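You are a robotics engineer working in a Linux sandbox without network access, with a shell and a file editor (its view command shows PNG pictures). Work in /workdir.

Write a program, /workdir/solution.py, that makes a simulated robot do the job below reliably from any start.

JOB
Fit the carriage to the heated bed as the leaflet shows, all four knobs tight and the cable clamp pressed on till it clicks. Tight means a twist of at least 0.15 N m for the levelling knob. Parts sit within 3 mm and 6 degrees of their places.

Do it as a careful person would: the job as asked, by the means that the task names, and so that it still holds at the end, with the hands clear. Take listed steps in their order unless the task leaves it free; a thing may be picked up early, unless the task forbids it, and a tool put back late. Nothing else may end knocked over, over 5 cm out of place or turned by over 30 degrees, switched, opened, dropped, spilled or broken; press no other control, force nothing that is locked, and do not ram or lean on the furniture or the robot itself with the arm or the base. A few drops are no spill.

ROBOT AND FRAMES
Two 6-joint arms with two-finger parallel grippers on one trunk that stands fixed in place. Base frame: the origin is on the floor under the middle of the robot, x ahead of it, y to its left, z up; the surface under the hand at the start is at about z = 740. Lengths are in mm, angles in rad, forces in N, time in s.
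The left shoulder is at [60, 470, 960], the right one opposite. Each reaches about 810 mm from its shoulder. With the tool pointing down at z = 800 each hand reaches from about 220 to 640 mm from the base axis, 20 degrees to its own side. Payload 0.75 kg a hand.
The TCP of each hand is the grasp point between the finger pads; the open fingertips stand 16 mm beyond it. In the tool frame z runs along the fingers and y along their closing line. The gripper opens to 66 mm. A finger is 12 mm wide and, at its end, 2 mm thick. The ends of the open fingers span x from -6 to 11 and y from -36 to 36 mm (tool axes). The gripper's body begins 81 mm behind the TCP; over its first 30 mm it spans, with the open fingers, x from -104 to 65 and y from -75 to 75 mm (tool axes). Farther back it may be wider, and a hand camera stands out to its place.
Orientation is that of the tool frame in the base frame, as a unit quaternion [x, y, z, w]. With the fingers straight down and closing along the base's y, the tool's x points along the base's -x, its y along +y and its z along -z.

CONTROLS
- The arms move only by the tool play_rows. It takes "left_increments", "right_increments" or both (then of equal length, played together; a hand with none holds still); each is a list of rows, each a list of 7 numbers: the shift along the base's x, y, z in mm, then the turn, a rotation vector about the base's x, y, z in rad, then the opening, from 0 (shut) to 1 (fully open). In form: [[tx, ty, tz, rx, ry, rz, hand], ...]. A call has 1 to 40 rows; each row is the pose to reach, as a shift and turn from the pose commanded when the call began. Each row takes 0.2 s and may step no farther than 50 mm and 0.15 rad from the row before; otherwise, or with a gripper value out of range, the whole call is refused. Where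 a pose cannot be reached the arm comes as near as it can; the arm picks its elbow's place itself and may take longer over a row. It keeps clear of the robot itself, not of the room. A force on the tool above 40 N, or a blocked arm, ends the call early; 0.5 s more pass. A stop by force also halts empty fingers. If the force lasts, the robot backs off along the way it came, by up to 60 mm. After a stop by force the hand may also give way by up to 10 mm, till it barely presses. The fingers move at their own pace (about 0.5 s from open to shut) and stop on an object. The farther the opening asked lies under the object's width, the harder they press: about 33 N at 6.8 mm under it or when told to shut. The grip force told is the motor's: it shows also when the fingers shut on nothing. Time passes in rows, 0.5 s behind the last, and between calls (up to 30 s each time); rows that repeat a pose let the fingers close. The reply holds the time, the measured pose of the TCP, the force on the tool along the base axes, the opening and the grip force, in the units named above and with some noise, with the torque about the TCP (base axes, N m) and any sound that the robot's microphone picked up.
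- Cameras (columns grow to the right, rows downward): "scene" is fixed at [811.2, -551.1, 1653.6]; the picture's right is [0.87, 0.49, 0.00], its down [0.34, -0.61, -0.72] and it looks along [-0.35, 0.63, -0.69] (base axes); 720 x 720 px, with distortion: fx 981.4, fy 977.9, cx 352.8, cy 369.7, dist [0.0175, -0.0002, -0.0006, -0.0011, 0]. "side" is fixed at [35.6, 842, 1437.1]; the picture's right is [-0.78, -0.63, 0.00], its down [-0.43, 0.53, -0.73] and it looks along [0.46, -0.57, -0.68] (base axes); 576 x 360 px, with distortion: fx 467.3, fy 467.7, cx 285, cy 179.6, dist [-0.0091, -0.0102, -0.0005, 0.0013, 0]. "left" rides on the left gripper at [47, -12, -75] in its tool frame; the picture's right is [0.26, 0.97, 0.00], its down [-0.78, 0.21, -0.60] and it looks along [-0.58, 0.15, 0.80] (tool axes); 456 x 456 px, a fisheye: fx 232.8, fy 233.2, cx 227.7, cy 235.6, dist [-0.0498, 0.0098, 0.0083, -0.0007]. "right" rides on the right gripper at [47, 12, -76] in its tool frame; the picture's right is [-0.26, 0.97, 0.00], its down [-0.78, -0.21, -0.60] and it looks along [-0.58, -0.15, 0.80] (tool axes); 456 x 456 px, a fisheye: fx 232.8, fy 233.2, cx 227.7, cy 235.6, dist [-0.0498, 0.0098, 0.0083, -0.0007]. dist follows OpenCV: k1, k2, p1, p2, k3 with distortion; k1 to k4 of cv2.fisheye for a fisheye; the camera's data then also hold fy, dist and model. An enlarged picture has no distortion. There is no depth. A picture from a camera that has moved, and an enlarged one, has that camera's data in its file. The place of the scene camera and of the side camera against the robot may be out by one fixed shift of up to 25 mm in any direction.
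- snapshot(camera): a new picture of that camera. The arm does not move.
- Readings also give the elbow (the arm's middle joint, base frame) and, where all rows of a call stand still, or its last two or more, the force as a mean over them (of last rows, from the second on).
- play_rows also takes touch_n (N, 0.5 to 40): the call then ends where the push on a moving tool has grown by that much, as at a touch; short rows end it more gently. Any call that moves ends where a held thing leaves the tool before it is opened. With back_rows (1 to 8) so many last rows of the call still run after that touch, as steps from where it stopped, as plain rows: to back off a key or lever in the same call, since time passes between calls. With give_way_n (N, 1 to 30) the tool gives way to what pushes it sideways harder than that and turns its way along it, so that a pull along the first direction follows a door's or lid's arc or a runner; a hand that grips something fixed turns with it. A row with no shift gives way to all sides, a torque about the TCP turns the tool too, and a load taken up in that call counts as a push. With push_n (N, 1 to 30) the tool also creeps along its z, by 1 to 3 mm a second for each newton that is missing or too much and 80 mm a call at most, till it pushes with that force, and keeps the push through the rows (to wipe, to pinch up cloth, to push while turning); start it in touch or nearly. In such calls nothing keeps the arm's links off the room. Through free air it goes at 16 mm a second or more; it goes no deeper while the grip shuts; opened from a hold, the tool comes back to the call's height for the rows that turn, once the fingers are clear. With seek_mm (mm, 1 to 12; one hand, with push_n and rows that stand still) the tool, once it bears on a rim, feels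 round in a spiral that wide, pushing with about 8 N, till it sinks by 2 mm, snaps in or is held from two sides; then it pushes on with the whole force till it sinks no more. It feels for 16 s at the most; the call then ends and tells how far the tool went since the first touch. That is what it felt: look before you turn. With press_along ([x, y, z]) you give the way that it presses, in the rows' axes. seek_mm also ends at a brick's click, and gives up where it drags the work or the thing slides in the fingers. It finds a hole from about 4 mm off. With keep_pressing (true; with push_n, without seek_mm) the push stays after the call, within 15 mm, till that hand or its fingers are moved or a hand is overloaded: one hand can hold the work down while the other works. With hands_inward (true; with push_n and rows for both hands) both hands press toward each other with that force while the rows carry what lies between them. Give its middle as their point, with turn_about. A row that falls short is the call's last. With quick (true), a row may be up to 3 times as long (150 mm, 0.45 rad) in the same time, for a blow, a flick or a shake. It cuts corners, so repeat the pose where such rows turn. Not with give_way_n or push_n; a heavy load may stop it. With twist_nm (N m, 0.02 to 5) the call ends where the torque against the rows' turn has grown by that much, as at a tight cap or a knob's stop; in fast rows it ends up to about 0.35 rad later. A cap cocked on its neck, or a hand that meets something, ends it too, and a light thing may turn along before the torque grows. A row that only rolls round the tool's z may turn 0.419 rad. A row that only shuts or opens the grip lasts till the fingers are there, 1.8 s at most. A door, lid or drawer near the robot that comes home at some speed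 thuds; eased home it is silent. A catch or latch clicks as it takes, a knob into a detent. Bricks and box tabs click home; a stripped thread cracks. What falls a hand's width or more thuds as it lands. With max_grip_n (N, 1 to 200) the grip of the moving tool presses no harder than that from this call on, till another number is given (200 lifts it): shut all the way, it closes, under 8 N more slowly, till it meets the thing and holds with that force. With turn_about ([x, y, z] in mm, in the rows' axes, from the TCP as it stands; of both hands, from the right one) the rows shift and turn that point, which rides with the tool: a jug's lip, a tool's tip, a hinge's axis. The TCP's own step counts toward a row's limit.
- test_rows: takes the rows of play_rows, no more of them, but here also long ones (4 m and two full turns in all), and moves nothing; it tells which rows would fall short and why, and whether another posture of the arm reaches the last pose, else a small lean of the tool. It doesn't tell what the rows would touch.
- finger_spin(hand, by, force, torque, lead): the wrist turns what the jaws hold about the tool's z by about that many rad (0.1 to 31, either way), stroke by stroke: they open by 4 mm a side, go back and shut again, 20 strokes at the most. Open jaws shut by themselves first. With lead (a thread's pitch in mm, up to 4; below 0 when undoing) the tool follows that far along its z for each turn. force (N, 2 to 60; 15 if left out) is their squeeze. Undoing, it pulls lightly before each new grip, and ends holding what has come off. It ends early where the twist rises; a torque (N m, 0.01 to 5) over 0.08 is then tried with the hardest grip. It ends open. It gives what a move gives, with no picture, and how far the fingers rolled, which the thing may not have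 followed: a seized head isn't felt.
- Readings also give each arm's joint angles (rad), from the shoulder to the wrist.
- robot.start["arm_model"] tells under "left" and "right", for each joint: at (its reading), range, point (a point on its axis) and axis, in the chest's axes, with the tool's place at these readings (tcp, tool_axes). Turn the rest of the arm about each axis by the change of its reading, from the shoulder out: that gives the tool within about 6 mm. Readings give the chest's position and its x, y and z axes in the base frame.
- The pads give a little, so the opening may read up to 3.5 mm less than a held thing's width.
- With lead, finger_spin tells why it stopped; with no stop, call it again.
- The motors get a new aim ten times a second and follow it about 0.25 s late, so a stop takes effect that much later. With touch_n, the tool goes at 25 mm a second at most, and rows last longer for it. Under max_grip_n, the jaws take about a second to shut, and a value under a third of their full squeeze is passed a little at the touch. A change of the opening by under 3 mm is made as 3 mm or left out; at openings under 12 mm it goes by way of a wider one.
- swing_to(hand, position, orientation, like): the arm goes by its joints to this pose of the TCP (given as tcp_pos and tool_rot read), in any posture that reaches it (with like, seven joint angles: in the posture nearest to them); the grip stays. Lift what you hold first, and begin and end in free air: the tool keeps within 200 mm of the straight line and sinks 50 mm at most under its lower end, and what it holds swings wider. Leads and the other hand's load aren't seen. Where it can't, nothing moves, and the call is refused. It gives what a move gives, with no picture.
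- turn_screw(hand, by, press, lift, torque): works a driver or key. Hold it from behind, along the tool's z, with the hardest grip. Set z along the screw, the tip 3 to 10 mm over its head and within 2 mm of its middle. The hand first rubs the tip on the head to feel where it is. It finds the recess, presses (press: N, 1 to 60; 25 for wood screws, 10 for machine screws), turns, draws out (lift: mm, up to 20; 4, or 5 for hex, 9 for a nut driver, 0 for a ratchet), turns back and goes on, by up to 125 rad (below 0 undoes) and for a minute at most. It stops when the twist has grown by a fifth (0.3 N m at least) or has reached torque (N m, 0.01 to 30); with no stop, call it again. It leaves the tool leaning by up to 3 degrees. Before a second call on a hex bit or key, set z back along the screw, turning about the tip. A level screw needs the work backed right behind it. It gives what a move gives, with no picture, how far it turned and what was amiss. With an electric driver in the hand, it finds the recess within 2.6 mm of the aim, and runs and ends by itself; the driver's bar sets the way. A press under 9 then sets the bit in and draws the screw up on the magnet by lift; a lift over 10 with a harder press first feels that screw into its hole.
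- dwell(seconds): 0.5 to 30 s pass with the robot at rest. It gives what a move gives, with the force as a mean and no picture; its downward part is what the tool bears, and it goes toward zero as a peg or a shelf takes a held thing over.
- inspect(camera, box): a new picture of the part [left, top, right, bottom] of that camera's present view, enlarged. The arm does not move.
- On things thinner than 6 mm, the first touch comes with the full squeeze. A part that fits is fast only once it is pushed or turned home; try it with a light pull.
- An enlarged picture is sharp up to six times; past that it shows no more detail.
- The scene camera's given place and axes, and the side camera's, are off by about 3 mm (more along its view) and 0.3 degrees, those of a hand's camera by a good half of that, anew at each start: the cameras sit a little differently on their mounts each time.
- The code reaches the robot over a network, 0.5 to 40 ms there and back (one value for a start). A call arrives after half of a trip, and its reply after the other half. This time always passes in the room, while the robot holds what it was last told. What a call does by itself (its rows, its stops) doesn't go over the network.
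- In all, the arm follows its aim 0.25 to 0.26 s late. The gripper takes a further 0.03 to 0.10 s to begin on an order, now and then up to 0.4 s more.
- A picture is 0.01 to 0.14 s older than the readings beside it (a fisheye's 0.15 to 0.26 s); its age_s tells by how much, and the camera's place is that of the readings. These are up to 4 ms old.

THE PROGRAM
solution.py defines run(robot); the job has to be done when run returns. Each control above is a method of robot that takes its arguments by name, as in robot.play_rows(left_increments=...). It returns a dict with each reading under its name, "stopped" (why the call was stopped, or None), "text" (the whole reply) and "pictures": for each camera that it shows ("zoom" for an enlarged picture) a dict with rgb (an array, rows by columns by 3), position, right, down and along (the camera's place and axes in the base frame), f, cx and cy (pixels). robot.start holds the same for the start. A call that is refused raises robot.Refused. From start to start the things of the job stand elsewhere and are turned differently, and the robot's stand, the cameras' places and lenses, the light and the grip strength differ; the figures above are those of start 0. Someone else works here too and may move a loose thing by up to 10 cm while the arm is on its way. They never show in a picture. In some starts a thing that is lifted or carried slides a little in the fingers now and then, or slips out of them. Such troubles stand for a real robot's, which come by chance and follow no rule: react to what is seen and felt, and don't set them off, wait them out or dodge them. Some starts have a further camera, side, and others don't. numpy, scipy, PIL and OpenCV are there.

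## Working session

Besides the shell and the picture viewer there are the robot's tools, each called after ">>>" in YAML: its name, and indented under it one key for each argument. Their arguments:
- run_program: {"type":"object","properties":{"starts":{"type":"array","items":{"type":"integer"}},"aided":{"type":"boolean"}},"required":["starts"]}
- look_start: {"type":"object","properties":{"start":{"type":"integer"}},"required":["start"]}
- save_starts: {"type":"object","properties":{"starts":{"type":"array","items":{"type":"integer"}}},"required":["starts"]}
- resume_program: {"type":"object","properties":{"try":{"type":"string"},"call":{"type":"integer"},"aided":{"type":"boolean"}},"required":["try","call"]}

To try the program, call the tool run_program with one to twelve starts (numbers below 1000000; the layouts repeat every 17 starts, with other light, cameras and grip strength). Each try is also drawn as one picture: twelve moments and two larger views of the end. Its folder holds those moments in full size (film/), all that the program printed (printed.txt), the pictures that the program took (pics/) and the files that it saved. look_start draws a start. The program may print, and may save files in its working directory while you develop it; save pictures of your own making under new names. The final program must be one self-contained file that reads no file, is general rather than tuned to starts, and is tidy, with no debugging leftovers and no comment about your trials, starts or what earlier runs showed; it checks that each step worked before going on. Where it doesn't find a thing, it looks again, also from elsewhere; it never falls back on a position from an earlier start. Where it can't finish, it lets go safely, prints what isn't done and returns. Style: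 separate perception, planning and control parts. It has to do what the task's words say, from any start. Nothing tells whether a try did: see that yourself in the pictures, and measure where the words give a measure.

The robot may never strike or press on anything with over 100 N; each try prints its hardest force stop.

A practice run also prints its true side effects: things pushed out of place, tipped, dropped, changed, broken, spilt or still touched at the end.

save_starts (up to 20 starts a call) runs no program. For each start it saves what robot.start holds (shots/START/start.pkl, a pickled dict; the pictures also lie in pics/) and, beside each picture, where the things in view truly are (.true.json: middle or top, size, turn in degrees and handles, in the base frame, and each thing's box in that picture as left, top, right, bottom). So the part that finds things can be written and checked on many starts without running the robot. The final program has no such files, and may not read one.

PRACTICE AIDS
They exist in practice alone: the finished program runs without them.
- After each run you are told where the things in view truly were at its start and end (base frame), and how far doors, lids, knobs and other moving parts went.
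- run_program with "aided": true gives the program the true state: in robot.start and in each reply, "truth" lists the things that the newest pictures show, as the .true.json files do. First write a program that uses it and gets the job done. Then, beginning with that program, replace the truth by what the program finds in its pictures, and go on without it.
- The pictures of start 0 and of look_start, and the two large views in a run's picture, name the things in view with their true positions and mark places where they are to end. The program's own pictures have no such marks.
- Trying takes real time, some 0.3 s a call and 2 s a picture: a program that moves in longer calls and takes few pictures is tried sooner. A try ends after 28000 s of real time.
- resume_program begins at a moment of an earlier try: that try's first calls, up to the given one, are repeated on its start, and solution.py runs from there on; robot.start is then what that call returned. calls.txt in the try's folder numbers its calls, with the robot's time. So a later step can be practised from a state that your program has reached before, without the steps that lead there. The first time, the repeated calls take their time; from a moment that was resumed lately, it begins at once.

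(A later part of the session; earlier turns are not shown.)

```bash
cd /workdir && cat dev/hooks.py dev/opt.py dev/common.py; cat dev/t44.py dev/t45.py; ls runs | tail -20
```

```text
# ---------------- development hooks ----------------
import pickle, time, traceback, sys, os, functools
np.set_printoptions(precision=2,suppress=True,linewidth=220)
RESUME=None; STOP_AFTER=None; MAX_TROUBLE=None; MAX_CLOCK=None; TROUBLES=[0]; D6=np.array([1,1,1,57.3,57.3,57.3])
KINDS={k.name:k for k in (CLAMP,SPACER,KNOB,CARRIAGE)}
Kind.__reduce__=lambda s:(_kind,(s.name,))
def _kind(n): return KINDS[n]
class Rec:
    def __init__(s,robot):
        s.robot=robot; s.Refused=robot.Refused; s.log=[]; s.n=-1; s.start=robot.start; s.truth=None; s.clock=0; s.shots=[]
        if RESUME: s.n=RESUME[1]-1; s.start=_unpack(pickle.load(open('/workdir/runs/%s/start.pkl'%RESUME[0],'rb')))
        pickle.dump(_pack(s.start),open('start.pkl','wb')); s.keep('start',{},robot.start)
    def keep(s,n,k,r):
        s.n+=1; s.log.append((s.n,n,k,_pack(r))); s.clock=r.get('clock',s.clock)
        if r.get('truth'): s.truth=r['truth']
        if r.get('stopped') or r.get('heard'): say('  !',n,{a:b for a,b in k.items() if 'incr' not in a},r.get('stopped'),r.get('heard'))
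    def __getattr__(s,n):
        def f(**k):
            try: r=getattr(s.robot,n)(**k)
            except s.Refused as e: say('  REFUSED',n,e); raise
            s.keep(n,k,r)
            if MAX_CLOCK and s.clock>MAX_CLOCK: raise Enough
            return r
        return f
def _pack(r): r=dict(r); r['pictures']={c:dict(p,rgb=cv2.imencode('.png',p['rgb'])[1].tobytes()) for c,p in r.get('pictures',{}).items()}; return r
def _unpack(r): r=dict(r); r['pictures']={c:dict(p,rgb=cv2.imdecode(np.frombuffer(p['rgb'],np.uint8),1)) for c,p in r.get('pictures',{}).items()}; return r
REC=None; TRACE_=[]; DEPTH=[0]
def say(*a):
    line=' '.join(str(x) for x in a); TRACE_.append('[%d %.0f]%s%s'%(REC.n if REC else 0,REC.clock if REC else 0,' '*DEPTH[0],' '.join(line.split())))
def wrap(owner,name,before=None,after=None):
    old=getattr(owner,name) if isinstance(owner,type) else owner[name]
    static=isinstance(owner,type) and isinstance(owner.__dict__[name],staticmethod)
    def new(*a,**k):
        if before: before(*a,**k)
        n=REC.n; DEPTH[0]+=1
        try: r=old(*a,**k)
        except Trouble as t:
            if not hasattr(t,'told'): t.told=1; say('TROUBLE in',name,t); TROUBLES[0]+=1
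            if MAX_TROUBLE is not None and TROUBLES[0]>MAX_TROUBLE: raise Enough
            raise
        finally: DEPTH[0]-=1
        if after: after(r,REC.n-n,*a,**k)
        return r
    if isinstance(owner,type): setattr(owner,name,staticmethod(new) if static else new)
    else: owner[name]=new
_view0=Arm._view
def _view(s,p,f):
    v=_view0(s,p,f); v.call=REC.n; return v
Arm._view=_view
def shot(tag,views,fit,**k): REC.shots.append(dict(k,tag=tag,views=[(v.call,v.pose,v.blockers) for v in views],fit=tuple(fit) if fit else None,n=REC.n))
def fs(f): return '%.2f/%d'%(f.share,f.count)
def truth(name,near):
    c=[t for t in REC.truth or [] if name in t['name']]
    t=min(c,key=lambda t:length(np.array(t['centre'])-near),default=None)
    return t and 'T(%d,%d,%d y%d t%d)'%(*t['centre'],t['yaw'],t['tilt']) or ''
G=globals()
def _standing(r,n,view,kind,guess,doubt): shot('standing',[view],r,kind=kind.name,guess=guess); say('standing',kind.name,fs(r),r.pose[:3,3],difference(r.pose,guess)[:3],truth(kind.name,r.pose[:3,3]))
def _held(r,n,views,kind,guess): shot('held',views,r,kind=kind.name,guess=guess); say('held',fs(r),difference(r.pose,guess)*D6)
wrap(G,'fit_standing',after=_standing); wrap(G,'fit_held',after=_held)
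LAST={}
wrap(G,'fit_bed',after=lambda r,n,views,*a:LAST.update(bed=(views,r)))
def _bed(r,n,job,view,held=()): shot('bed',*LAST['bed']); say('bed',r,fs(LAST['bed'][1]),difference(LAST['bed'][1].pose,LAST['was'])*D6)
wrap(Job,'refit_bed',lambda job,*a:LAST.update(was=job.bench.bed),_bed)
wrap(Calibration,'adjust',after=lambda r,n,c,s,*a:say('sight',fs(LAST['bed'][1]),'dist %d'%length(s[-1].placed[:3,3]),'%.1f'%r[1][-1],*(['misfit',r[1].round(1),'err',(c.errors*([1e3]*6+[1]*3+[1e3]*3)).round(1)] if len(s)<=LAST.get('ns',0) else []),LAST.update(ns=len(s) if len(s)>LAST.get('ns',0) else 0) or ''))
wrap(Job,'notice',after=lambda r,n,job,arm,view:shot('notice',[view],None,bed=job.bench.bed,leaflet=job.bench.leaflet))
wrap(Job,'survey',lambda j:say('survey'),lambda r,n,j:say('known',' '.join('%s(%d,%d)'%(p.kind.name[-5:],*p.place[:2]) for p in j.bench.loose),'leaflet',bool(j.bench.leaflet) and min(np.arange(500,900),key=lambda x:abs(gap(np.array([[x,200,741.]]),j.bench.leaflet)+.1-.5))))
wrap(Arm,'settle',after=lambda r,n,a,t,*b,**k:say('settle',n,difference(a.tool,t)[:3]))
def _way(name):
    old=getattr(Arm,name)
    def f(s,x):
        old(s,x)
        if 'entry' in LAST: LAST['way'].append(np.r_[difference(LAST['entry'],s.held.pose)*D6,s.bearing_down])
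    setattr(Arm,name,f)
_way('nudge'); _way('swing')
def _lower(name,r,n,a,entry,*b,**k):
    W=np.array(LAST['way']).reshape(-1,7); del LAST['entry']; REC.shots.append(dict(tag='way',way=W,n=REC.n,name=name))
    i=np.nonzero(W[:,2]>0)[0][:1]; X=W[i[0]-1]+(W[i[0]]-W[i[0]-1])*W[i[0]-1,2]/(W[i[0]-1,2]-W[i[0],2]) if len(i) and i[0] and name=='thread' else None
    say(name,n,'end',W[-1] if len(W) else '',*(['at entry',X[[0,1,5,6]]] if X is not None else []))
for _n in ('lower','thread'): wrap(Arm,_n,lambda a,e,*b,**k:LAST.update(entry=e,way=[]),functools.partial(_lower,_n))
wrap(Arm,'roll',after=lambda r,n,a,to,*b,**k:k and say('roll',r,b,'%.2f'%a.joints[5],'w',a.width,'T',a.reply[a.side+'_ft_torque'][2],'lag %.1f'%(a.lag[5]*1e3)))
wrap(Arm,'press',after=lambda r,n,a,f:say('press',f,a.tool[:3,3],a.reply['left_ft_force']))
wrap(Job,'close_on',after=lambda r,n,a,g,*b:say('gripped',a.side,a.width,'tilt %.2f open %d yaw %.2f'%(g.tilt,g.opening,hand_yaw(g.tool))))
for _n in ('pick','put_down','bring_near','land','calibrate','withdraw','release','see_seated','tighten','click','fetch'):
    wrap(Job,_n,functools.partial(lambda n,j,*a:say(n,*[x.side if isinstance(x,Arm) else x.place if isinstance(x,Part) else '' for x in a]),_n))
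STATES={}
class Enough(Exception): pass
def _insist(job,action,step):
    STATES[REC.n]=pickle.dumps(dict(bench=dict(job.bench.__dict__,fitted=[STEPS.index(s) for s in job.bench.fitted],loose=[(p.kind.name,p.pose) for p in job.bench.loose]),fastened=[STEPS.index(s) for s in job.fastened],
        arms=[dict(errors=a.calibration.errors,base=a.calibration.base,aim=a.aim,opening=a.opening,calibrated=a.calibrated,heard=a.heard) for a in (job.left,job.right)]))
    say('=====',action.__name__,STEPS.index(step),step.kind.name,truth('heated bed',0))
    if STOP_AFTER is not None and STEPS.index(step)>STOP_AFTER: raise Enough
wrap(Job,'insist',_insist)
def restore(job,at=None):
    S=pickle.loads(pickle.load(open('/workdir/runs/%s/states.pkl'%RESUME[0],'rb'))[at or RESUME[1]]); b=job.bench; b.__dict__.update(S['bench'])
    b.fitted=[STEPS[i] for i in b.fitted]; b.loose=[Part(KINDS[k],P) for k,P in b.loose]; job.fastened=[STEPS[i] for i in S['fastened']]
    r=REC.robot.start if 'left_tcp_pos' in REC.robot.start else REC.dwell(seconds=.5)
    for a,s in zip((job.left,job.right),S['arms']): a.calibration.errors=s.pop('errors'); a.calibration.base=s.pop('base',np.eye(4)); a._read(r); a.__dict__.update(s)
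_run=run; _jobrun=Job.run
def resumed(job):
    restore(job); todo=[s for s in STEPS if s not in job.bench.fitted or (s.kind in (CLAMP,KNOB) and s not in job.fastened)]
    for step in todo: job.insist(job.carry_out,step)
def run(robot):
    global REC
    t0=time.time(); REC=Rec(robot)
    if RESUME and Job.run is _jobrun: Job.run=resumed
    try: _run(REC)
    except Enough: pass
    except Exception: traceback.print_exc(file=sys.stdout); say(traceback.format_exc())
    finally:
        pickle.dump((REC.log,REC.shots),open('log.pkl','wb')); pickle.dump(STATES,open('states.pkl','wb')); open('trace.txt','w').write('\n'.join(TRACE_)+'\n')
        print('calls',REC.n,'real %.0f s'%(time.time()-t0))
MAX_TROUBLE=1; MAX_CLOCK=2000
import sys,pickle,glob
sys.path.insert(0,'/workdir/dev')
src=''.join(open(f).read() for f in sorted(glob.glob('/workdir/src/*.py')))
exec(compile(src,'sol','exec'),globals())
from plot import plot,grid
np.set_printoptions(precision=2,suppress=True,linewidth=220)
def unpack(r): r=dict(r); r['pictures']={c:dict(p,rgb=cv2.imdecode(np.frombuffer(p['rgb'],np.uint8),1)) for c,p in r.get('pictures',{}).items()}; return r
def loadrun(name):
    log,shots=pickle.load(open(f'/workdir/runs/{name}/log.pkl','rb')); start=pickle.load(open(f'/workdir/runs/{name}/start.pkl','rb'))
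    return log,shots,unpack(start)
class Fake:
    def __init__(s,start): s.start=start
def series(name,side='left'):
    """call, name, kwargs, commanded joints, measured joints, reply"""
    log,shots,start=loadrun(name); arm=Arm(Fake(start),side); out=[]; aim=arm.aim
    for n,f,k,r in log[1:]:
        if f=='swing_to' and k['hand']==side: aim=pose(k['position'],Rotation.from_quat(k['orientation']).as_matrix())
        elif f=='play_rows' and side+'_increments' in k: aim=moved(aim,np.array(k[side+'_increments'][-1][:6]))
        else: continue
        arm._read(r); out.append((n,f,k,arm.chain.solve(aim,arm.joints),arm.joints.copy(),r))
    return arm,out
def pic(log,n):
    for m,f,k,r in log:
        if m==n: return list(unpack(r)['pictures'].values())[0]
def overlay(log,shot,scale=1):
    """edge model of a logged fit drawn on its picture"""
    call,P,B=shot['views'][0]; p=pic(log,call); v=View(p,P,B); im=cv2.resize(p['rgb'][...,::-1].copy(),None,fx=scale,fy=scale,interpolation=cv2.INTER_CUBIC)
    if shot['fit'] is not None:
        F=shot['fit'][0]; model=bed_edges if shot['tag']=='bed' else {k.name:k for k in (CLAMP,SPACER,KNOB,CARRIAGE)}[shot['kind']].edges
        E=model((inverse(F)@P)[:3,3]); X=apply(F,E[:,POINT]); X=X[v.sees(X)]
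        for u in v.project(X): cv2.circle(im,tuple(((u+.5)*scale).astype(int).tolist()),1,(0,255,0),-1)
    cv2.putText(im,'%d %s %s'%(call,shot['tag'],'%.2f/%d'%shot['fit'][1:3] if shot['fit'] else ''),(4,16),0,.5,(255,255,255),2); cv2.putText(im,'%d %s %s'%(call,shot['tag'],'%.2f/%d'%shot['fit'][1:3] if shot['fit'] else ''),(4,16),0,.5,(0,0,0),1)
    return im
def show(run,calls,cols=3,size=456):
    log,shots,_=loadrun(run); ims=[]
    for c in calls:
        s=[s for s in shots if s.get('views') and s['views'][0][0]==c and s['tag']!='notice']
        im=overlay(log,s[-1]) if s else pic(log,c)['rgb'][...,::-1].copy()
        ims.append(cv2.resize(im,(size,size),interpolation=cv2.INTER_AREA))
    grid(ims,cols,'/workdir/v/a.png')
exec(open('/workdir/dev/common.py').read())
run=sys.argv[1]; a,b=map(int,sys.argv[2:4])
log,shots,start=loadrun(run); arm=Arm(Fake(start),'right')
S=pickle.load(open(f'/workdir/runs/{run}/states.pkl','rb'))
class K: pass
import __main__
__main__._kind=lambda n:None
bed=pickle.loads(S[min(S)])['bench']['bed']; bed0=bed
sights=[]; ims=[]
for i,(n,f,k,r) in enumerate(log):
    if f not in('snapshot','inspect'): arm._read(r) if n else 0; continue
    if not(a<n<=b) or f!='snapshot' or k['camera']!='right': continue
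    view=arm._view(pic(log,n),True)
    fit=fit_bed([view],fit_bed([view],bed,10,.05).pose,3,.05); s='%d near %.2f/%d'%(n,fit.share,fit.count)
    if not good(fit,.75,150):
        fit=find_bed(view,.08); s+=' find '+('%.2f/%d'%(fit.share,fit.count) if fit else 'None')
    if fit and log[i+1][1]=='inspect':
        z=arm._view(pic(log,n+1),True); f2=fit_bed([z],fit.pose,2,.05); f3=fit_bed([z],fit_bed([z],fit.pose,6,.05).pose,2,.05)
        s+=' zoom %.2f/%d %s | %.2f/%d %s'%(f2.share,f2.count,(difference(f2.pose,fit.pose)*[1,1,1,57,57,57]).round(1),f3.share,f3.count,(difference(f3.pose,f2.pose)*[1,1,1,57,57,57]).round(1)); fit=f3
        ims.append(overlay(log,dict(views=[(n+1,z.pose,z.blockers)],fit=tuple(fit),tag='bed')))
    if good(fit,.6,120):
        sights.append(Sight(arm.joints,inverse(view.pose)@fit.pose,fit.spread)); bed,mis=arm.calibration.adjust(sights,bed); s+=' mis %.1f'%mis[-1]
    print(s)
print(mis,(arm.calibration.errors*([1e3]*6+[1]*3+[1e3]*3)).round(1),difference(bed,bed0))
grid([cv2.resize(i,(600,600),interpolation=cv2.INTER_AREA) for i in ims[:6]],3,'/workdir/v/a.png')
exec(open('/workdir/dev/common.py').read())
KINDS={k.name:k for k in (CLAMP,SPACER,KNOB,CARRIAGE)}
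for run in sys.argv[2:]:
    log,shots,start=loadrun(run); P={n:r for n,f,k,r in log}
    for s in shots:
        if s['tag']=='held' and s['kind']==sys.argv[1]:
            c,C,B=s['views'][0]; v=View(list(unpack(P[c])['pictures'].values())[0],C,B); kind=KINDS[s['kind']]
            out='%s %d z%.0f old %.2f '%(run[:3]+run[-3:],c,s['guess'][2,3]-740,s['fit'][1])
            for ratio in ((.96,.98,1.) if kind is SPACER else (1,)):
                f=fit_pose([v],squeezed(kind.edges,ratio),s['guess'],[5,3,2,1,.6],3,.03,.001 if kind is SPACER else .1)
                d=difference(f.pose,s['guess']); out+='| %.2f/%3d dz %5.2f lat %.2f lean %.1f '%(f.share,f.count,d[2],length(d[:2]),length(d[3:5])*57)
            print(out)
018_start50
019_start50
020_start50
021_start33
022_start18
022_start29
023_start29
024_start18
024_start29
025_start29
026_start18
026_start29
027_start18
027_start29
028_start29
029_start29
030_start18
030_start22
030_start23
030_start25
```

```bash
cd /workdir && python3 dev/t45.py spacer 030_start18 030_start22 030_start25 027_start29 2>&1 | head -60; python3 dev/t45.py knob 027_start29 026_start29 | head -30;  python3 dev/t45.py "cable clamp" 030_start18 030_start22 030_start25 | head -30; python3 dev/t45.py carriage 027_start29 | head
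```

```text
030t18 254 z60 old 0.62 | 0.63/ 69 dz -0.92 lat 0.69 lean 0.2 | 0.64/ 70 dz -2.00 lat 0.40 lean 0.7 | 0.61/ 67 dz -3.09 lat 0.45 lean 1.3 
030t18 259 z60 old 0.68 | 0.67/ 73 dz  0.30 lat 0.14 lean 0.2 | 0.67/ 73 dz -0.32 lat 0.17 lean 0.4 | 0.64/ 70 dz -0.72 lat 0.38 lean 0.8 
030t18 264 z49 old 0.68 | 0.70/ 76 dz  0.00 lat 0.03 lean 0.1 | 0.68/ 74 dz -0.63 lat 0.32 lean 0.3 | 0.65/ 71 dz -1.16 lat 0.57 lean 0.7 
030t18 295 z6 old 0.63 | 0.44/ 48 dz  1.99 lat 0.83 lean 1.4 | 0.45/ 49 dz  1.37 lat 0.58 lean 0.9 | 0.46/ 50 dz  0.66 lat 0.30 lean 0.5 
030t18 345 z60 old 0.72 | 0.72/ 78 dz -0.18 lat 0.25 lean 0.5 | 0.70/ 77 dz -0.79 lat 0.34 lean 0.7 | 0.69/ 76 dz -1.05 lat 0.29 lean 1.5 
030t18 349 z61 old 0.66 | 0.65/ 71 dz  0.00 lat 0.03 lean 0.1 | 0.63/ 69 dz -0.44 lat 0.19 lean 0.4 | 0.62/ 68 dz -0.81 lat 0.37 lean 0.7 
030t18 355 z46 old 0.69 | 0.69/ 75 dz -0.01 lat 0.02 lean 0.1 | 0.66/ 72 dz -0.48 lat 0.25 lean 0.2 | 0.65/ 72 dz -0.95 lat 0.49 lean 0.4 
030t18 389 z6 old 0.58 | 0.51/ 56 dz  2.09 lat 0.89 lean 1.0 | 0.50/ 55 dz  1.39 lat 0.60 lean 0.7 | 0.50/ 55 dz  0.71 lat 0.32 lean 0.4 
030t22 231 z60 old 0.77 | 0.75/ 83 dz -0.41 lat 0.15 lean 0.5 | 0.73/ 80 dz -1.02 lat 0.42 lean 0.6 | 0.70/ 77 dz -1.59 lat 0.70 lean 0.8 
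030t22 235 z61 old 0.67 | 0.66/ 72 dz  0.03 lat 0.04 lean 0.1 | 0.66/ 73 dz -0.35 lat 0.16 lean 0.2 | 0.61/ 67 dz -0.60 lat 0.29 lean 0.5 
030t22 242 z48 old 0.68 | 0.66/ 72 dz  0.05 lat 0.03 lean 0.1 | 0.68/ 75 dz -0.36 lat 0.19 lean 0.2 | 0.62/ 68 dz -0.63 lat 0.32 lean 0.4 
030t22 246 z57 old 0.71 | 0.69/ 75 dz -0.02 lat 0.03 lean 0.0 | 0.68/ 75 dz -0.42 lat 0.21 lean 0.3 | 0.62/ 68 dz -0.68 lat 0.35 lean 0.6 
030t22 260 z50 old 0.64 | 0.61/ 67 dz  0.01 lat 0.09 lean 0.2 | 0.62/ 68 dz -0.44 lat 0.27 lean 0.2 | 0.58/ 64 dz -0.79 lat 0.48 lean 0.5 
030t22 293 z6 old 0.61 | 0.43/ 47 dz  1.14 lat 0.50 lean 1.2 | 0.46/ 50 dz  0.86 lat 0.34 lean 1.0 | 0.45/ 49 dz  0.42 lat 0.10 lean 0.8 
030t22 350 z60 old 0.77 | 0.75/ 82 dz -0.40 lat 0.28 lean 0.5 | 0.75/ 82 dz -1.07 lat 0.59 lean 0.3 | 0.70/ 77 dz -1.58 lat 0.83 lean 0.3 
030t22 354 z60 old 0.72 | 0.72/ 79 dz  0.03 lat 0.02 lean 0.1 | 0.73/ 80 dz -0.58 lat 0.27 lean 0.3 | 0.69/ 75 dz -1.08 lat 0.48 lean 0.6 
030t22 362 z49 old 0.72 | 0.72/ 79 dz  0.03 lat 0.02 lean 0.1 | 0.73/ 80 dz -0.58 lat 0.28 lean 0.3 | 0.69/ 75 dz -1.10 lat 0.51 lean 0.7 
030t22 408 z6 old 0.62 | 0.55/ 60 dz  2.28 lat 0.85 lean 2.1 | 0.56/ 61 dz  1.44 lat 0.52 lean 1.6 | 0.57/ 62 dz  0.66 lat 0.20 lean 1.2 
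030t25 258 z59 old 0.81 | 0.78/ 86 dz -0.85 lat 1.33 lean 0.2 | 0.76/ 84 dz -1.44 lat 1.63 lean 0.1 | 0.74/ 81 dz -2.00 lat 1.95 lean 0.3 
030t25 262 z60 old 0.67 | 0.65/ 72 dz  0.10 lat 0.09 lean 0.2 | 0.65/ 72 dz -0.40 lat 0.18 lean 0.5 | 0.62/ 68 dz -0.74 lat 0.35 lean 0.9 
030t25 270 z45 old 0.70 | 0.69/ 76 dz -0.13 lat 0.07 lean 0.1 | 0.66/ 73 dz -0.67 lat 0.33 lean 0.4 | 0.63/ 69 dz -1.00 lat 0.50 lean 0.8 
030t25 317 z5 old 0.52 | 0.43/ 47 dz  2.32 lat 0.92 lean 1.6 | 0.44/ 48 dz  1.65 lat 0.66 lean 1.0 | 0.44/ 48 dz  0.93 lat 0.38 lean 0.5 
030t25 373 z60 old 0.81 | 0.79/ 87 dz -0.74 lat 0.25 lean 0.9 | 0.81/ 89 dz -1.40 lat 0.61 lean 1.1 | 0.75/ 82 dz -2.19 lat 1.03 lean 1.3 
030t25 377 z60 old 0.69 | 0.69/ 76 dz -0.18 lat 0.10 lean 0.1 | 0.67/ 74 dz -0.75 lat 0.40 lean 0.3 | 0.64/ 70 dz -1.23 lat 0.64 lean 0.7 
030t25 384 z46 old 0.70 | 0.70/ 77 dz  0.05 lat 0.05 lean 0.0 | 0.69/ 76 dz -0.48 lat 0.24 lean 0.4 | 0.64/ 70 dz -0.90 lat 0.48 lean 0.7 
030t25 414 z5 old 0.58 | 0.45/ 49 dz  2.09 lat 0.87 lean 1.8 | 0.47/ 52 dz  1.29 lat 0.50 lean 1.4 | 0.49/ 54 dz  0.65 lat 0.19 lean 1.0 
027t29 172 z59 old 0.52 | 0.52/ 57 dz  0.12 lat 0.80 lean 0.5 | 0.57/ 62 dz -0.54 lat 0.57 lean 1.0 | 0.57/ 63 dz -1.52 lat 0.19 lean 1.6 
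027t29 176 z60 old 0.78 | 0.77/ 84 dz -2.06 lat 0.05 lean 0.1 | 0.75/ 82 dz -2.81 lat 0.37 lean 0.4 | 0.75/ 83 dz -3.49 lat 0.70 lean 0.7 
027t29 183 z47 old 0.78 | 0.77/ 84 dz  0.03 lat 0.04 lean 0.1 | 0.76/ 83 dz -0.68 lat 0.34 lean 0.3 | 0.75/ 82 dz -1.44 lat 0.72 lean 0.6 
027t29 200 z37 old 0.75 | 0.76/ 83 dz  1.50 lat 0.63 lean 1.0 | 0.74/ 81 dz  0.84 lat 0.35 lean 0.6 | 0.73/ 80 dz  0.13 lat 0.04 lean 0.2 
027t29 204 z59 old 0.75 | 0.74/ 81 dz  0.14 lat 0.03 lean 0.2 | 0.74/ 81 dz -0.58 lat 0.27 lean 0.3 | 0.75/ 82 dz -1.29 lat 0.57 lean 0.8 
027t29 213 z50 old 0.76 | 0.75/ 82 dz  0.06 lat 0.01 lean 0.1 | 0.74/ 81 dz -0.65 lat 0.30 lean 0.4 | 0.74/ 81 dz -1.38 lat 0.62 lean 0.9 
027t29 247 z4 old 0.62 | 0.56/ 61 dz  2.03 lat 0.85 lean 2.8 | 0.55/ 60 dz  1.18 lat 0.54 lean 2.5 | 0.55/ 60 dz  0.35 lat 0.25 lean 2.1 
027t29 272 z60 old 0.76 | 0.73/ 80 dz -0.30 lat 0.47 lean 0.4 | 0.73/ 80 dz -0.97 lat 0.78 lean 0.1 | 0.72/ 79 dz -1.61 lat 1.05 lean 0.5 
027t29 277 z60 old 0.65 | 0.65/ 71 dz  0.07 lat 0.06 lean 0.0 | 0.65/ 71 dz -0.57 lat 0.22 lean 0.4 | 0.63/ 69 dz -1.13 lat 0.45 lean 0.8 
027t29 285 z47 old 0.65 | 0.64/ 70 dz  0.08 lat 0.04 lean 0.1 | 0.64/ 70 dz -0.53 lat 0.23 lean 0.4 | 0.61/ 67 dz -1.07 lat 0.47 lean 0.8 
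027t29 314 z5 old 0.51 | 0.52/ 57 dz  1.57 lat 0.75 lean 0.9 | 0.50/ 55 dz  0.88 lat 0.42 lean 0.5 | 0.50/ 55 dz  0.23 lat 0.11 lean 0.1 
027t29 347 z61 old 0.63 | 0.62/ 68 dz -0.78 lat 0.27 lean 0.2 | 0.62/ 68 dz -1.36 lat 0.54 lean 0.6 | 0.61/ 67 dz -1.84 lat 0.77 lean 1.0 
027t29 352 z72 old 0.70 | 0.71/ 77 dz  0.07 lat 0.04 lean 0.1 | 0.73/ 80 dz -0.48 lat 0.24 lean 0.5 | 0.72/ 79 dz -0.96 lat 0.47 lean 0.9 
027t29 360 z48 old 0.71 | 0.68/ 74 dz  0.05 lat 0.04 lean 0.1 | 0.71/ 78 dz -0.49 lat 0.21 lean 0.6 | 0.71/ 78 dz -0.98 lat 0.44 lean 0.9 
027t29 364 z59 old 0.71 | 0.72/ 78 dz  0.06 lat 0.02 lean 0.1 | 0.72/ 79 dz -0.39 lat 0.20 lean 0.6 | 0.71/ 78 dz -0.92 lat 0.46 lean 0.8 
027t29 373 z49 old 0.72 | 0.71/ 77 dz -0.01 lat 0.01 lean 0.0 | 0.73/ 80 dz -0.46 lat 0.23 lean 0.6 | 0.73/ 80 dz -0.95 lat 0.48 lean 0.8 
027t29 419 z5 old 0.57 | 0.57/ 62 dz  1.42 lat 0.67 lean 0.9 | 0.57/ 62 dz  0.88 lat 0.40 lean 0.5 | 0.56/ 61 dz  0.32 lat 0.12 lean 0.3 
027t29 441 z60 old 0.67 | 0.65/ 71 dz  0.09 lat 0.64 lean 0.3 | 0.64/ 70 dz -0.22 lat 0.89 lean 0.5 | 0.62/ 68 dz -0.43 lat 1.07 lean 0.9 
027t29 446 z59 old 0.62 | 0.65/ 72 dz -0.04 lat 0.07 lean 0.2 | 0.65/ 71 dz -0.49 lat 0.38 lean 0.2 | 0.62/ 68 dz -1.33 lat 0.94 lean 0.8 
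027t29 455 z48 old 0.66 | 0.68/ 75 dz  0.18 lat 0.11 lean 0.2 | 0.68/ 75 dz -0.42 lat 0.33 lean 0.4 | 0.66/ 73 dz -0.94 lat 0.69 lean 0.9 
027t29 486 z5 old 0.60 | 0.57/ 63 dz  0.96 lat 0.71 lean 0.5 | 0.60/ 66 dz  0.53 lat 0.43 lean 0.2 | 0.60/ 66 dz  0.06 lat 0.09 lean 0.3 
027t29 583 z60 old 0.96 | 0.96/208 dz  0.60 lat 0.26 lean 0.3 
027t29 587 z60 old 0.84 | 0.83/180 dz -0.03 lat 0.03 lean 0.1 
027t29 593 z47 old 0.83 | 0.81/176 dz  0.02 lat 0.02 lean 0.1 
027t29 612 z38 old 0.83 | 0.80/174 dz  0.03 lat 0.02 lean 0.1 
027t29 617 z60 old 0.83 | 0.82/179 dz -0.02 lat 0.02 lean 0.1 
027t29 627 z49 old 0.83 | 0.81/176 dz  0.01 lat 0.01 lean 0.0 
027t29 648 z31 old 0.82 | 0.81/176 dz  0.08 lat 0.34 lean 2.0 
027t29 763 z61 old 0.99 | 0.99/214 dz  0.23 lat 0.24 lean 0.1 
027t29 768 z60 old 0.82 | 0.80/174 dz -0.31 lat 0.11 lean 0.1 
027t29 776 z48 old 0.78 | 0.76/166 dz -0.03 lat 0.03 lean 0.1 
027t29 802 z32 old 0.69 | 0.67/146 dz  0.01 lat 0.03 lean 0.0 
030t18 138 z61 old 0.62 | 0.40/ 44 dz  0.69 lat 2.10 lean 1.3 
030t18 178 z60 old 0.94 | 0.94/101 dz -0.51 lat 0.41 lean 0.7 
030t18 182 z78 old 0.99 | 0.99/107 dz  0.13 lat 0.07 lean 0.7 
030t18 194 z24 old 0.97 | 0.97/105 dz  0.32 lat 0.25 lean 0.8 
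030t18 213 z7 old 0.98 | 0.98/106 dz  0.14 lat 0.07 lean 0.5 
030t22 120 z59 old 0.97 | 0.97/105 dz -0.54 lat 0.80 lean 0.3 
030t22 149 z59 old 0.90 | 0.90/ 97 dz -0.34 lat 0.27 lean 2.0 
030t22 153 z64 old 1.00 | 1.00/108 dz -0.23 lat 0.11 lean 0.9 
030t22 164 z23 old 0.99 | 0.99/107 dz  0.42 lat 0.18 lean 0.1 
030t22 185 z7 old 1.00 | 1.00/108 dz -0.10 lat 0.11 lean 1.1 
030t25 124 z64 old 0.82 | 0.82/ 89 dz -0.60 lat 0.74 lean 0.7 
030t25 163 z63 old 1.00 | 1.00/108 dz -0.13 lat 0.36 lean 0.7 
030t25 167 z78 old 0.86 | 0.86/ 93 dz  0.27 lat 0.06 lean 2.0 
030t25 179 z23 old 0.87 | 0.87/ 94 dz  0.24 lat 0.23 lean 1.1 
030t25 212 z6 old 0.89 | 0.89/ 96 dz -0.02 lat 0.04 lean 0.6 
027t29 509 z59 old 1.00 | 1.00/144 dz  0.78 lat 0.68 lean 0.4 
027t29 514 z60 old 1.00 | 1.00/145 dz -5.17 lat 0.57 lean 2.0 
027t29 520 z48 old 1.00 | 1.00/145 dz -0.10 lat 0.02 lean 0.1 
027t29 561 z24 old 0.97 | 0.97/140 dz  0.23 lat 0.44 lean 1.4 
```

```bash
cd /workdir && cat runs/030_start23/trace.txt | head -90; nproc
```

```text
[6 12]calibrate left
[12 27] sight 0.83/515 dist 226 0.1
[15 33] sight 0.97/821 dist 213 1.9
[18 39] sight 0.92/778 dist 216 1.1
[21 46] sight 0.88/759 dist 187 1.3
[25 54] sight 0.94/636 dist 262 2.1
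[28 61] sight 0.93/795 dist 187 1.6
[32 65] sight 0.73/726 dist 259 1.9
[35 72] sight 0.94/1000 dist 200 2.3
[38 79] sight 0.98/687 dist 222 3.2
[41 85] sight 0.81/533 dist 250 2.2
[41 85] sight 0.81/533 dist 250 2.2 misfit [2.6 3. 1.5 2.5 2.4 1.2 2.6 2.4 3.8 2.2] err [ 0. 0.1 -5.5 -41.8 6.6 58.9 1.7 -0.7 -0.2 -0.7 -1.1 -0.2]
[41 85]survey
[46 100]  standing knob 0.89/185 [437.26 148.21 741.46] [-1.93 2.59 1.46] T(432,139,747 y-121 t0)
[50 107]  standing cable clamp 0.79/77 [485.78 -67.76 742.55] [-2.28 2.66 2.55] T(475,-76,747 y-78 t0)
[51 107]  standing spacer 0.00/0 [363.74 163.27 740. ] [0. 0. 0.] T(396,85,749 y-70 t0)
[52 107]  standing spacer 0.99/103 [404.21 90.89 740.81] [-1.04 1.04 0.81] T(396,85,749 y-70 t0)
[53 107]  standing spacer 0.99/103 [454.69 41.05 742.25] [-2.02 1.67 2.25] T(446,34,749 y-82 t0)
[54 107]  standing knob 1.00/116 [363.3 163.71 741.88] [-0.71 -0.19 1.88] T(357,157,747 y-78 t0)
[55 107]  standing knob 0.93/128 [520.39 35.43 743.77] [-3.4 3.75 3.77] T(512,26,747 y-88 t0)
[56 107]  standing knob 0.96/204 [591.14 110.99 744.27] [-6.04 2.25 4.27] T(584,101,747 y-85 t0)
[57 107]  standing knob 0.06/13 [669.64 86.04 746.4 ] [-2.48 -2.64 6.4 ] T(584,101,747 y-85 t0)
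[58 107]  standing knob 0.09/20 [680.56 158.39 741.96] [ 0.88 -5.93 1.96] T(584,101,747 y-85 t0)
[62 112]  standing spacer 0.98/102 [299.58 109.64 742.63] [-1.29 -1.2 2.63] T(291,104,749 y-95 t0)
[63 112]  standing spacer 0.98/102 [340.33 -5.16 739.99] [-0.8 0.23 -0.01] T(329,-11,749 y-71 t0)
[67 118]  standing knob 0.13/25 [679.52 165.82 740.73] [-5.22 -3.19 0.73] T(584,101,747 y-85 t0)
[68 118]  standing knob 0.09/19 [681.34 106.75 736.99] [ 0.26 7.52 -3.01] T(584,101,747 y-85 t0)
[71 127]known knob(437,148) riage(489,561) clamp(485,-67) pacer(404,90) pacer(454,41) knob(363,163) knob(520,35) knob(591,110) pacer(299,109) pacer(340,-5) leaflet 852
[71 127]===== carry_out 0 cable clamp T(474,298,758 y-82 t0)
[71 127] fetch
[71 127]  bring_near [485.78 -67.76 742.55]
[73 138]   calibrate right
[83 157]    sight 0.83/815 dist 370 0.0
[91 166]    sight 0.70/829 dist 376 1.1
[95 170]    sight 0.74/969 dist 423 6.1
[99 174]    sight 0.68/731 dist 400 3.5
[103 179]    sight 0.74/721 dist 381 5.2
[107 183]    sight 0.67/881 dist 400 1.9
[115 193]    TROUBLE in calibrate the right arm sees too little of the bed
[115 193] withdraw
[120 209] bed True 0.99/338 [ 0.6 1.34 -1.6 -0.02 -0.15 0.04]
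[120 209] survey
[129 227] known knob(437,148) riage(489,561) clamp(485,-67) pacer(404,90) pacer(454,41) knob(363,163) knob(520,35) knob(591,110) pacer(299,109) pacer(340,-5) leaflet 852
[129 227] see_seated
[131 228]  bed True 0.74/156 [ 2.2 2.21 0.84 0.59 -0.41 0.07]
[132 228]  standing cable clamp 0.00/0 [545.75 319.77 744.39] [0. 0. 0.] T(475,-76,747 y-78 t0)
[135 234]  bed True 0.98/693 [-3.17 -3.6 0.58 -0.44 0.42 -0.08]
[135 234] fetch
[135 234]  bring_near [485.78 -67.76 742.55]
[136 240]   calibrate right
[143 254]    sight 0.94/261 dist 407 0.1 misfit [0.1] err [-15.2 -27. -2.5 4.4 24.3 6.1 0. 0. -0.1 -0.1 -0.1 0. ]
[150 265]    sight 0.82/726 dist 359 13.5
[174 297]    TROUBLE in calibrate the right arm sees too little of the bed
2
```

```bash
cd /workdir && python3 dev/t44.py 030_start23 73 115; python3 dev/t44.py 030_start23 136 174; grep -n "calibrate right" -A14 runs/030_start18/trace.txt runs/030_start22/trace.txt runs/030_start25/trace.txt | cut -c1-200
```

```text
75 near 0.00/0 find None
79 near 0.61/79 find None
82 near 0.46/89 find 0.90/156 zoom 0.86/851 [-0.9 -0.7  0.9 -0.   0.5  0.4] | 0.86/851 [-0. -0.  0. -0.  0. -0.] mis 0.0
86 near 0.85/295 zoom 0.59/936 [ 0.1 -1.7  2.  -0.1  0.3  0.1] | 0.61/943 [-0. -0.  0. -0.  0. -0.] mis 1.0
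90 near 0.84/238 zoom 0.70/835 [-0.6 -1.5  1.7 -0.1 -0.2 -0.1] | 0.69/833 [-0. -0.  0. -0.  0. -0.] mis 0.8
94 near 0.79/283 zoom 0.72/992 [ 0.3 -1.4  1.3 -0.1  0.3 -0. ] | 0.73/997 [-0. -0.  0. -0.  0.  0.] mis 1.0
98 near 0.73/191 find 0.73/191 zoom 0.75/742 [ 0.  -0.8  1.3 -0.1  0.  -0. ] | 0.74/742 [-0. -0.  0.  0. -0.  0.] mis 1.6
102 near 0.94/198 zoom 0.70/807 [-1.2 -1.7  2.  -0.1 -0.2 -0.2] | 0.69/805 [-0. -0.  0. -0.  0. -0.] mis 0.8
106 near 0.78/282 zoom 0.82/973 [ 1.   0.7  0.2  0.1 -0.  -0.1] | 0.82/973 [ 0.  0. -0.  0. -0.  0.] mis 0.9
110 near 0.80/239 zoom 0.81/795 [ 0.1 -0.2  1.1  0.   0.  -0. ] | 0.81/796 [-0. -0.  0. -0.  0.  0.] mis 0.9
114 near 0.86/196 zoom 0.85/685 [  5.5   8.3 -11.2   2.7   2.8   2.4] | 0.83/689 [ 0.3  0.3 -0.3  0.1 -0.   0.1] mis 0.9
[1.16 1.7  0.91 1.75 1.2  0.96 0.66 0.77 0.9 ] [  0.   -1.4   1.3  16.1 -16.3  42.1   1.    0.   -1.1   1.   -0.2   0.3] [-4.79 -3.73 -1.7   0.    0.   -0.01]
138 near 0.00/0 find None
142 near 0.04/9 find 0.96/123 zoom 0.94/743 [-0.4  1.1  0.4 -0.1  0.2  0.1] | 0.94/743 [-0.  0. -0. -0. -0.  0.] mis 0.0
146 near 1.00/51 find None
149 near 0.86/146 find 0.86/146 zoom 0.87/734 [-0.6  0.   0.2 -0.   0.4  0.4] | 0.87/735 [-0. -0.  0. -0.  0.  0.] mis 1.8
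153 near 0.86/301 zoom 0.70/980 [ 0.1 -1.8  1.8 -0.1  0.2  0.1] | 0.70/979 [-0. -0.  0. -0.  0. -0.] mis 0.8
157 near 0.89/254 zoom 0.70/847 [-0.4 -1.3  1.6 -0.1 -0.1 -0.1] | 0.70/847 [-0. -0.  0. -0.  0. -0.] mis 1.2
161 near 0.83/283 mis 2.1
164 near 0.77/280 mis 1.8
167 near 0.77/279 mis 2.0
170 near 0.79/236 mis 1.0
173 near 0.84/185 zoom 0.84/592 [  5.8   8.6 -11.3   2.5   2.9   2.4] | 0.82/588 [ 0.5  0.5 -0.5  0.1 -0.   0.1] mis 1.7
[2.95 1.65 2.79 0.56 1.86 1.88 1.82 0.69 1.7 ] [  0.    0.4  -2.7  17.3 -14.5  40.8   1.    0.4  -1.    1.2  -0.4   0.2] [-5.71 -2.78 -1.68  0.    0.   -0.01]
runs/030_start18/trace.txt:28:[60 120]   calibrate right
runs/030_start18/trace.txt-29-[67 133]    sight 0.87/885 dist 418 0.1
runs/030_start18/trace.txt-30-[71 138]    sight 0.72/939 dist 372 3.3
runs/030_start18/trace.txt-31-[75 141]    sight 0.85/720 dist 391 1.4
runs/030_start18/trace.txt-32-[85 153]    sight 0.61/681 dist 417 2.7
runs/030_start18/trace.txt-33-[89 157]    sight 0.67/910 dist 390 1.2
runs/030_start18/trace.txt-34-[93 162]    sight 0.77/969 dist 416 7.8
runs/030_start18/trace.txt-35-[97 165]    sight 0.64/739 dist 368 2.9
runs/030_start18/trace.txt-36-[100 169]    sight 0.90/130 dist 368 2.1 misfit [6.1 2.3 1. 3.5 1.2 2.1] err [ -3.2 3.4 -3.8 66.8 22.2 -42.4 -1. 1.9 1.5 5.1 0.8 -0.6]
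runs/030_start18/trace.txt-37-[100 169]   pick right [561.59 -31.84 742.81]
runs/030_start18/trace.txt-38-[104 178]    standing cable clamp 0.58/54 [557.48 -26.74 741.17] [-4.12 5.1 -1.64] T(546,-42,747 y-104 t0)
runs/030_start18/trace.txt-39-[133 208]     settle 27 [0.05 0.26 1.57]
runs/030_start18/trace.txt-40-[134 209]    gripped right 15.2 tilt 0.50 open 31 yaw 1.35
runs/030_start18/trace.txt-41-[138 212]    held 0.62/72 [-1.33 -4.7 -1.72 0.16 -0.63 0.12]
runs/030_start18/trace.txt-42-[138 212]   put_down right
--
runs/030_start22/trace.txt:26:[60 120]   calibrate right
runs/030_start22/trace.txt-27-[67 135]    sight 0.95/850 dist 325 0.2
runs/030_start22/trace.txt-28-[71 141]    sight 0.96/716 dist 424 1.2
runs/030_start22/trace.txt-29-[75 147]    sight 0.94/818 dist 368 3.7
runs/030_start22/trace.txt-30-[79 153]    sight 0.93/516 dist 400 1.4
runs/030_start22/trace.txt-31-[87 161]    sight 0.87/776 dist 312 2.6
runs/030_start22/trace.txt-32-[91 167]    sight 0.76/1039 dist 441 4.2
runs/030_start22/trace.txt-33-[95 171]    sight 0.71/981 dist 408 2.0
runs/030_start22/trace.txt-34-[99 175]    sight 0.75/864 dist 354 2.0
runs/030_start22/trace.txt-35-[103 181]    sight 0.92/696 dist 388 1.9
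runs/030_start22/trace.txt-36-[103 181]    sight 0.92/696 dist 388 1.9 misfit [5. 3.7 4.2 0.9 5. 3. 2. 1.8 1.9] err [ 0.1 7.6 -15.3 -75.8 -43.6 -49.8 -0.8 0.9 -0.3 -1.5 0.7 -0.4]
runs/030_start22/trace.txt-37-[103 181]   pick right [436.34 -50.52 741.55]
runs/030_start22/trace.txt-38-[107 186]    standing cable clamp 1.00/108 [435.74 -49.79 739.9 ] [-0.6 0.73 -1.65] T(444,-44,747 y-107 t0)
runs/030_start22/trace.txt-39-[115 195]     settle 7 [-0.07 0.65 -1.5 ]
runs/030_start22/trace.txt-40-[116 196]    gripped right 35.4 tilt 0.00 open 51 yaw -0.31
--
runs/030_start25/trace.txt:26:[61 122]   calibrate right
runs/030_start25/trace.txt-27-[71 142]    sight 0.96/862 dist 367 0.1
runs/030_start25/trace.txt-28-[75 146]    sight 0.93/719 dist 417 1.7
runs/030_start25/trace.txt-29-[79 151]    sight 0.77/989 dist 362 3.6
runs/030_start25/trace.txt-30-[83 154]    sight 0.72/779 dist 383 1.4
runs/030_start25/trace.txt-31-[87 159]    sight 0.81/584 dist 403 1.8
runs/030_start25/trace.txt-32-[91 164]    sight 0.88/911 dist 430 8.6
runs/030_start25/trace.txt-33-[95 167]    sight 0.74/994 dist 418 2.1
runs/030_start25/trace.txt-34-[99 171]    sight 0.85/920 dist 365 1.3
runs/030_start25/trace.txt-35-[103 176]    sight 0.87/744 dist 365 4.9
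runs/030_start25/trace.txt-36-[103 176]    sight 0.87/744 dist 365 5.9 misfit [4.9 5.9 1.9 1.2 2.9 2. 2.1 5.9] err [ 1.2 15.3 -26.6 -4.3 -25.2 15.1 -0.7 1.5 -0.5 -1.1 3.7 -0.2]
runs/030_start25/trace.txt-37-[103 176]   pick right [540.41 -66.14 741.52]
runs/030_start25/trace.txt-38-[107 182]    standing cable clamp 1.00/108 [539.31 -65.59 739.96] [-1.1 0.54 -1.56] T(523,-73,747 y-63 t0)
runs/030_start25/trace.txt-39-[119 196]     settle 10 [ 0.3 0.19 -0.64]
runs/030_start25/trace.txt-40-[120 197]    gripped right 35.2 tilt 0.20 open 51 yaw 0.48
```

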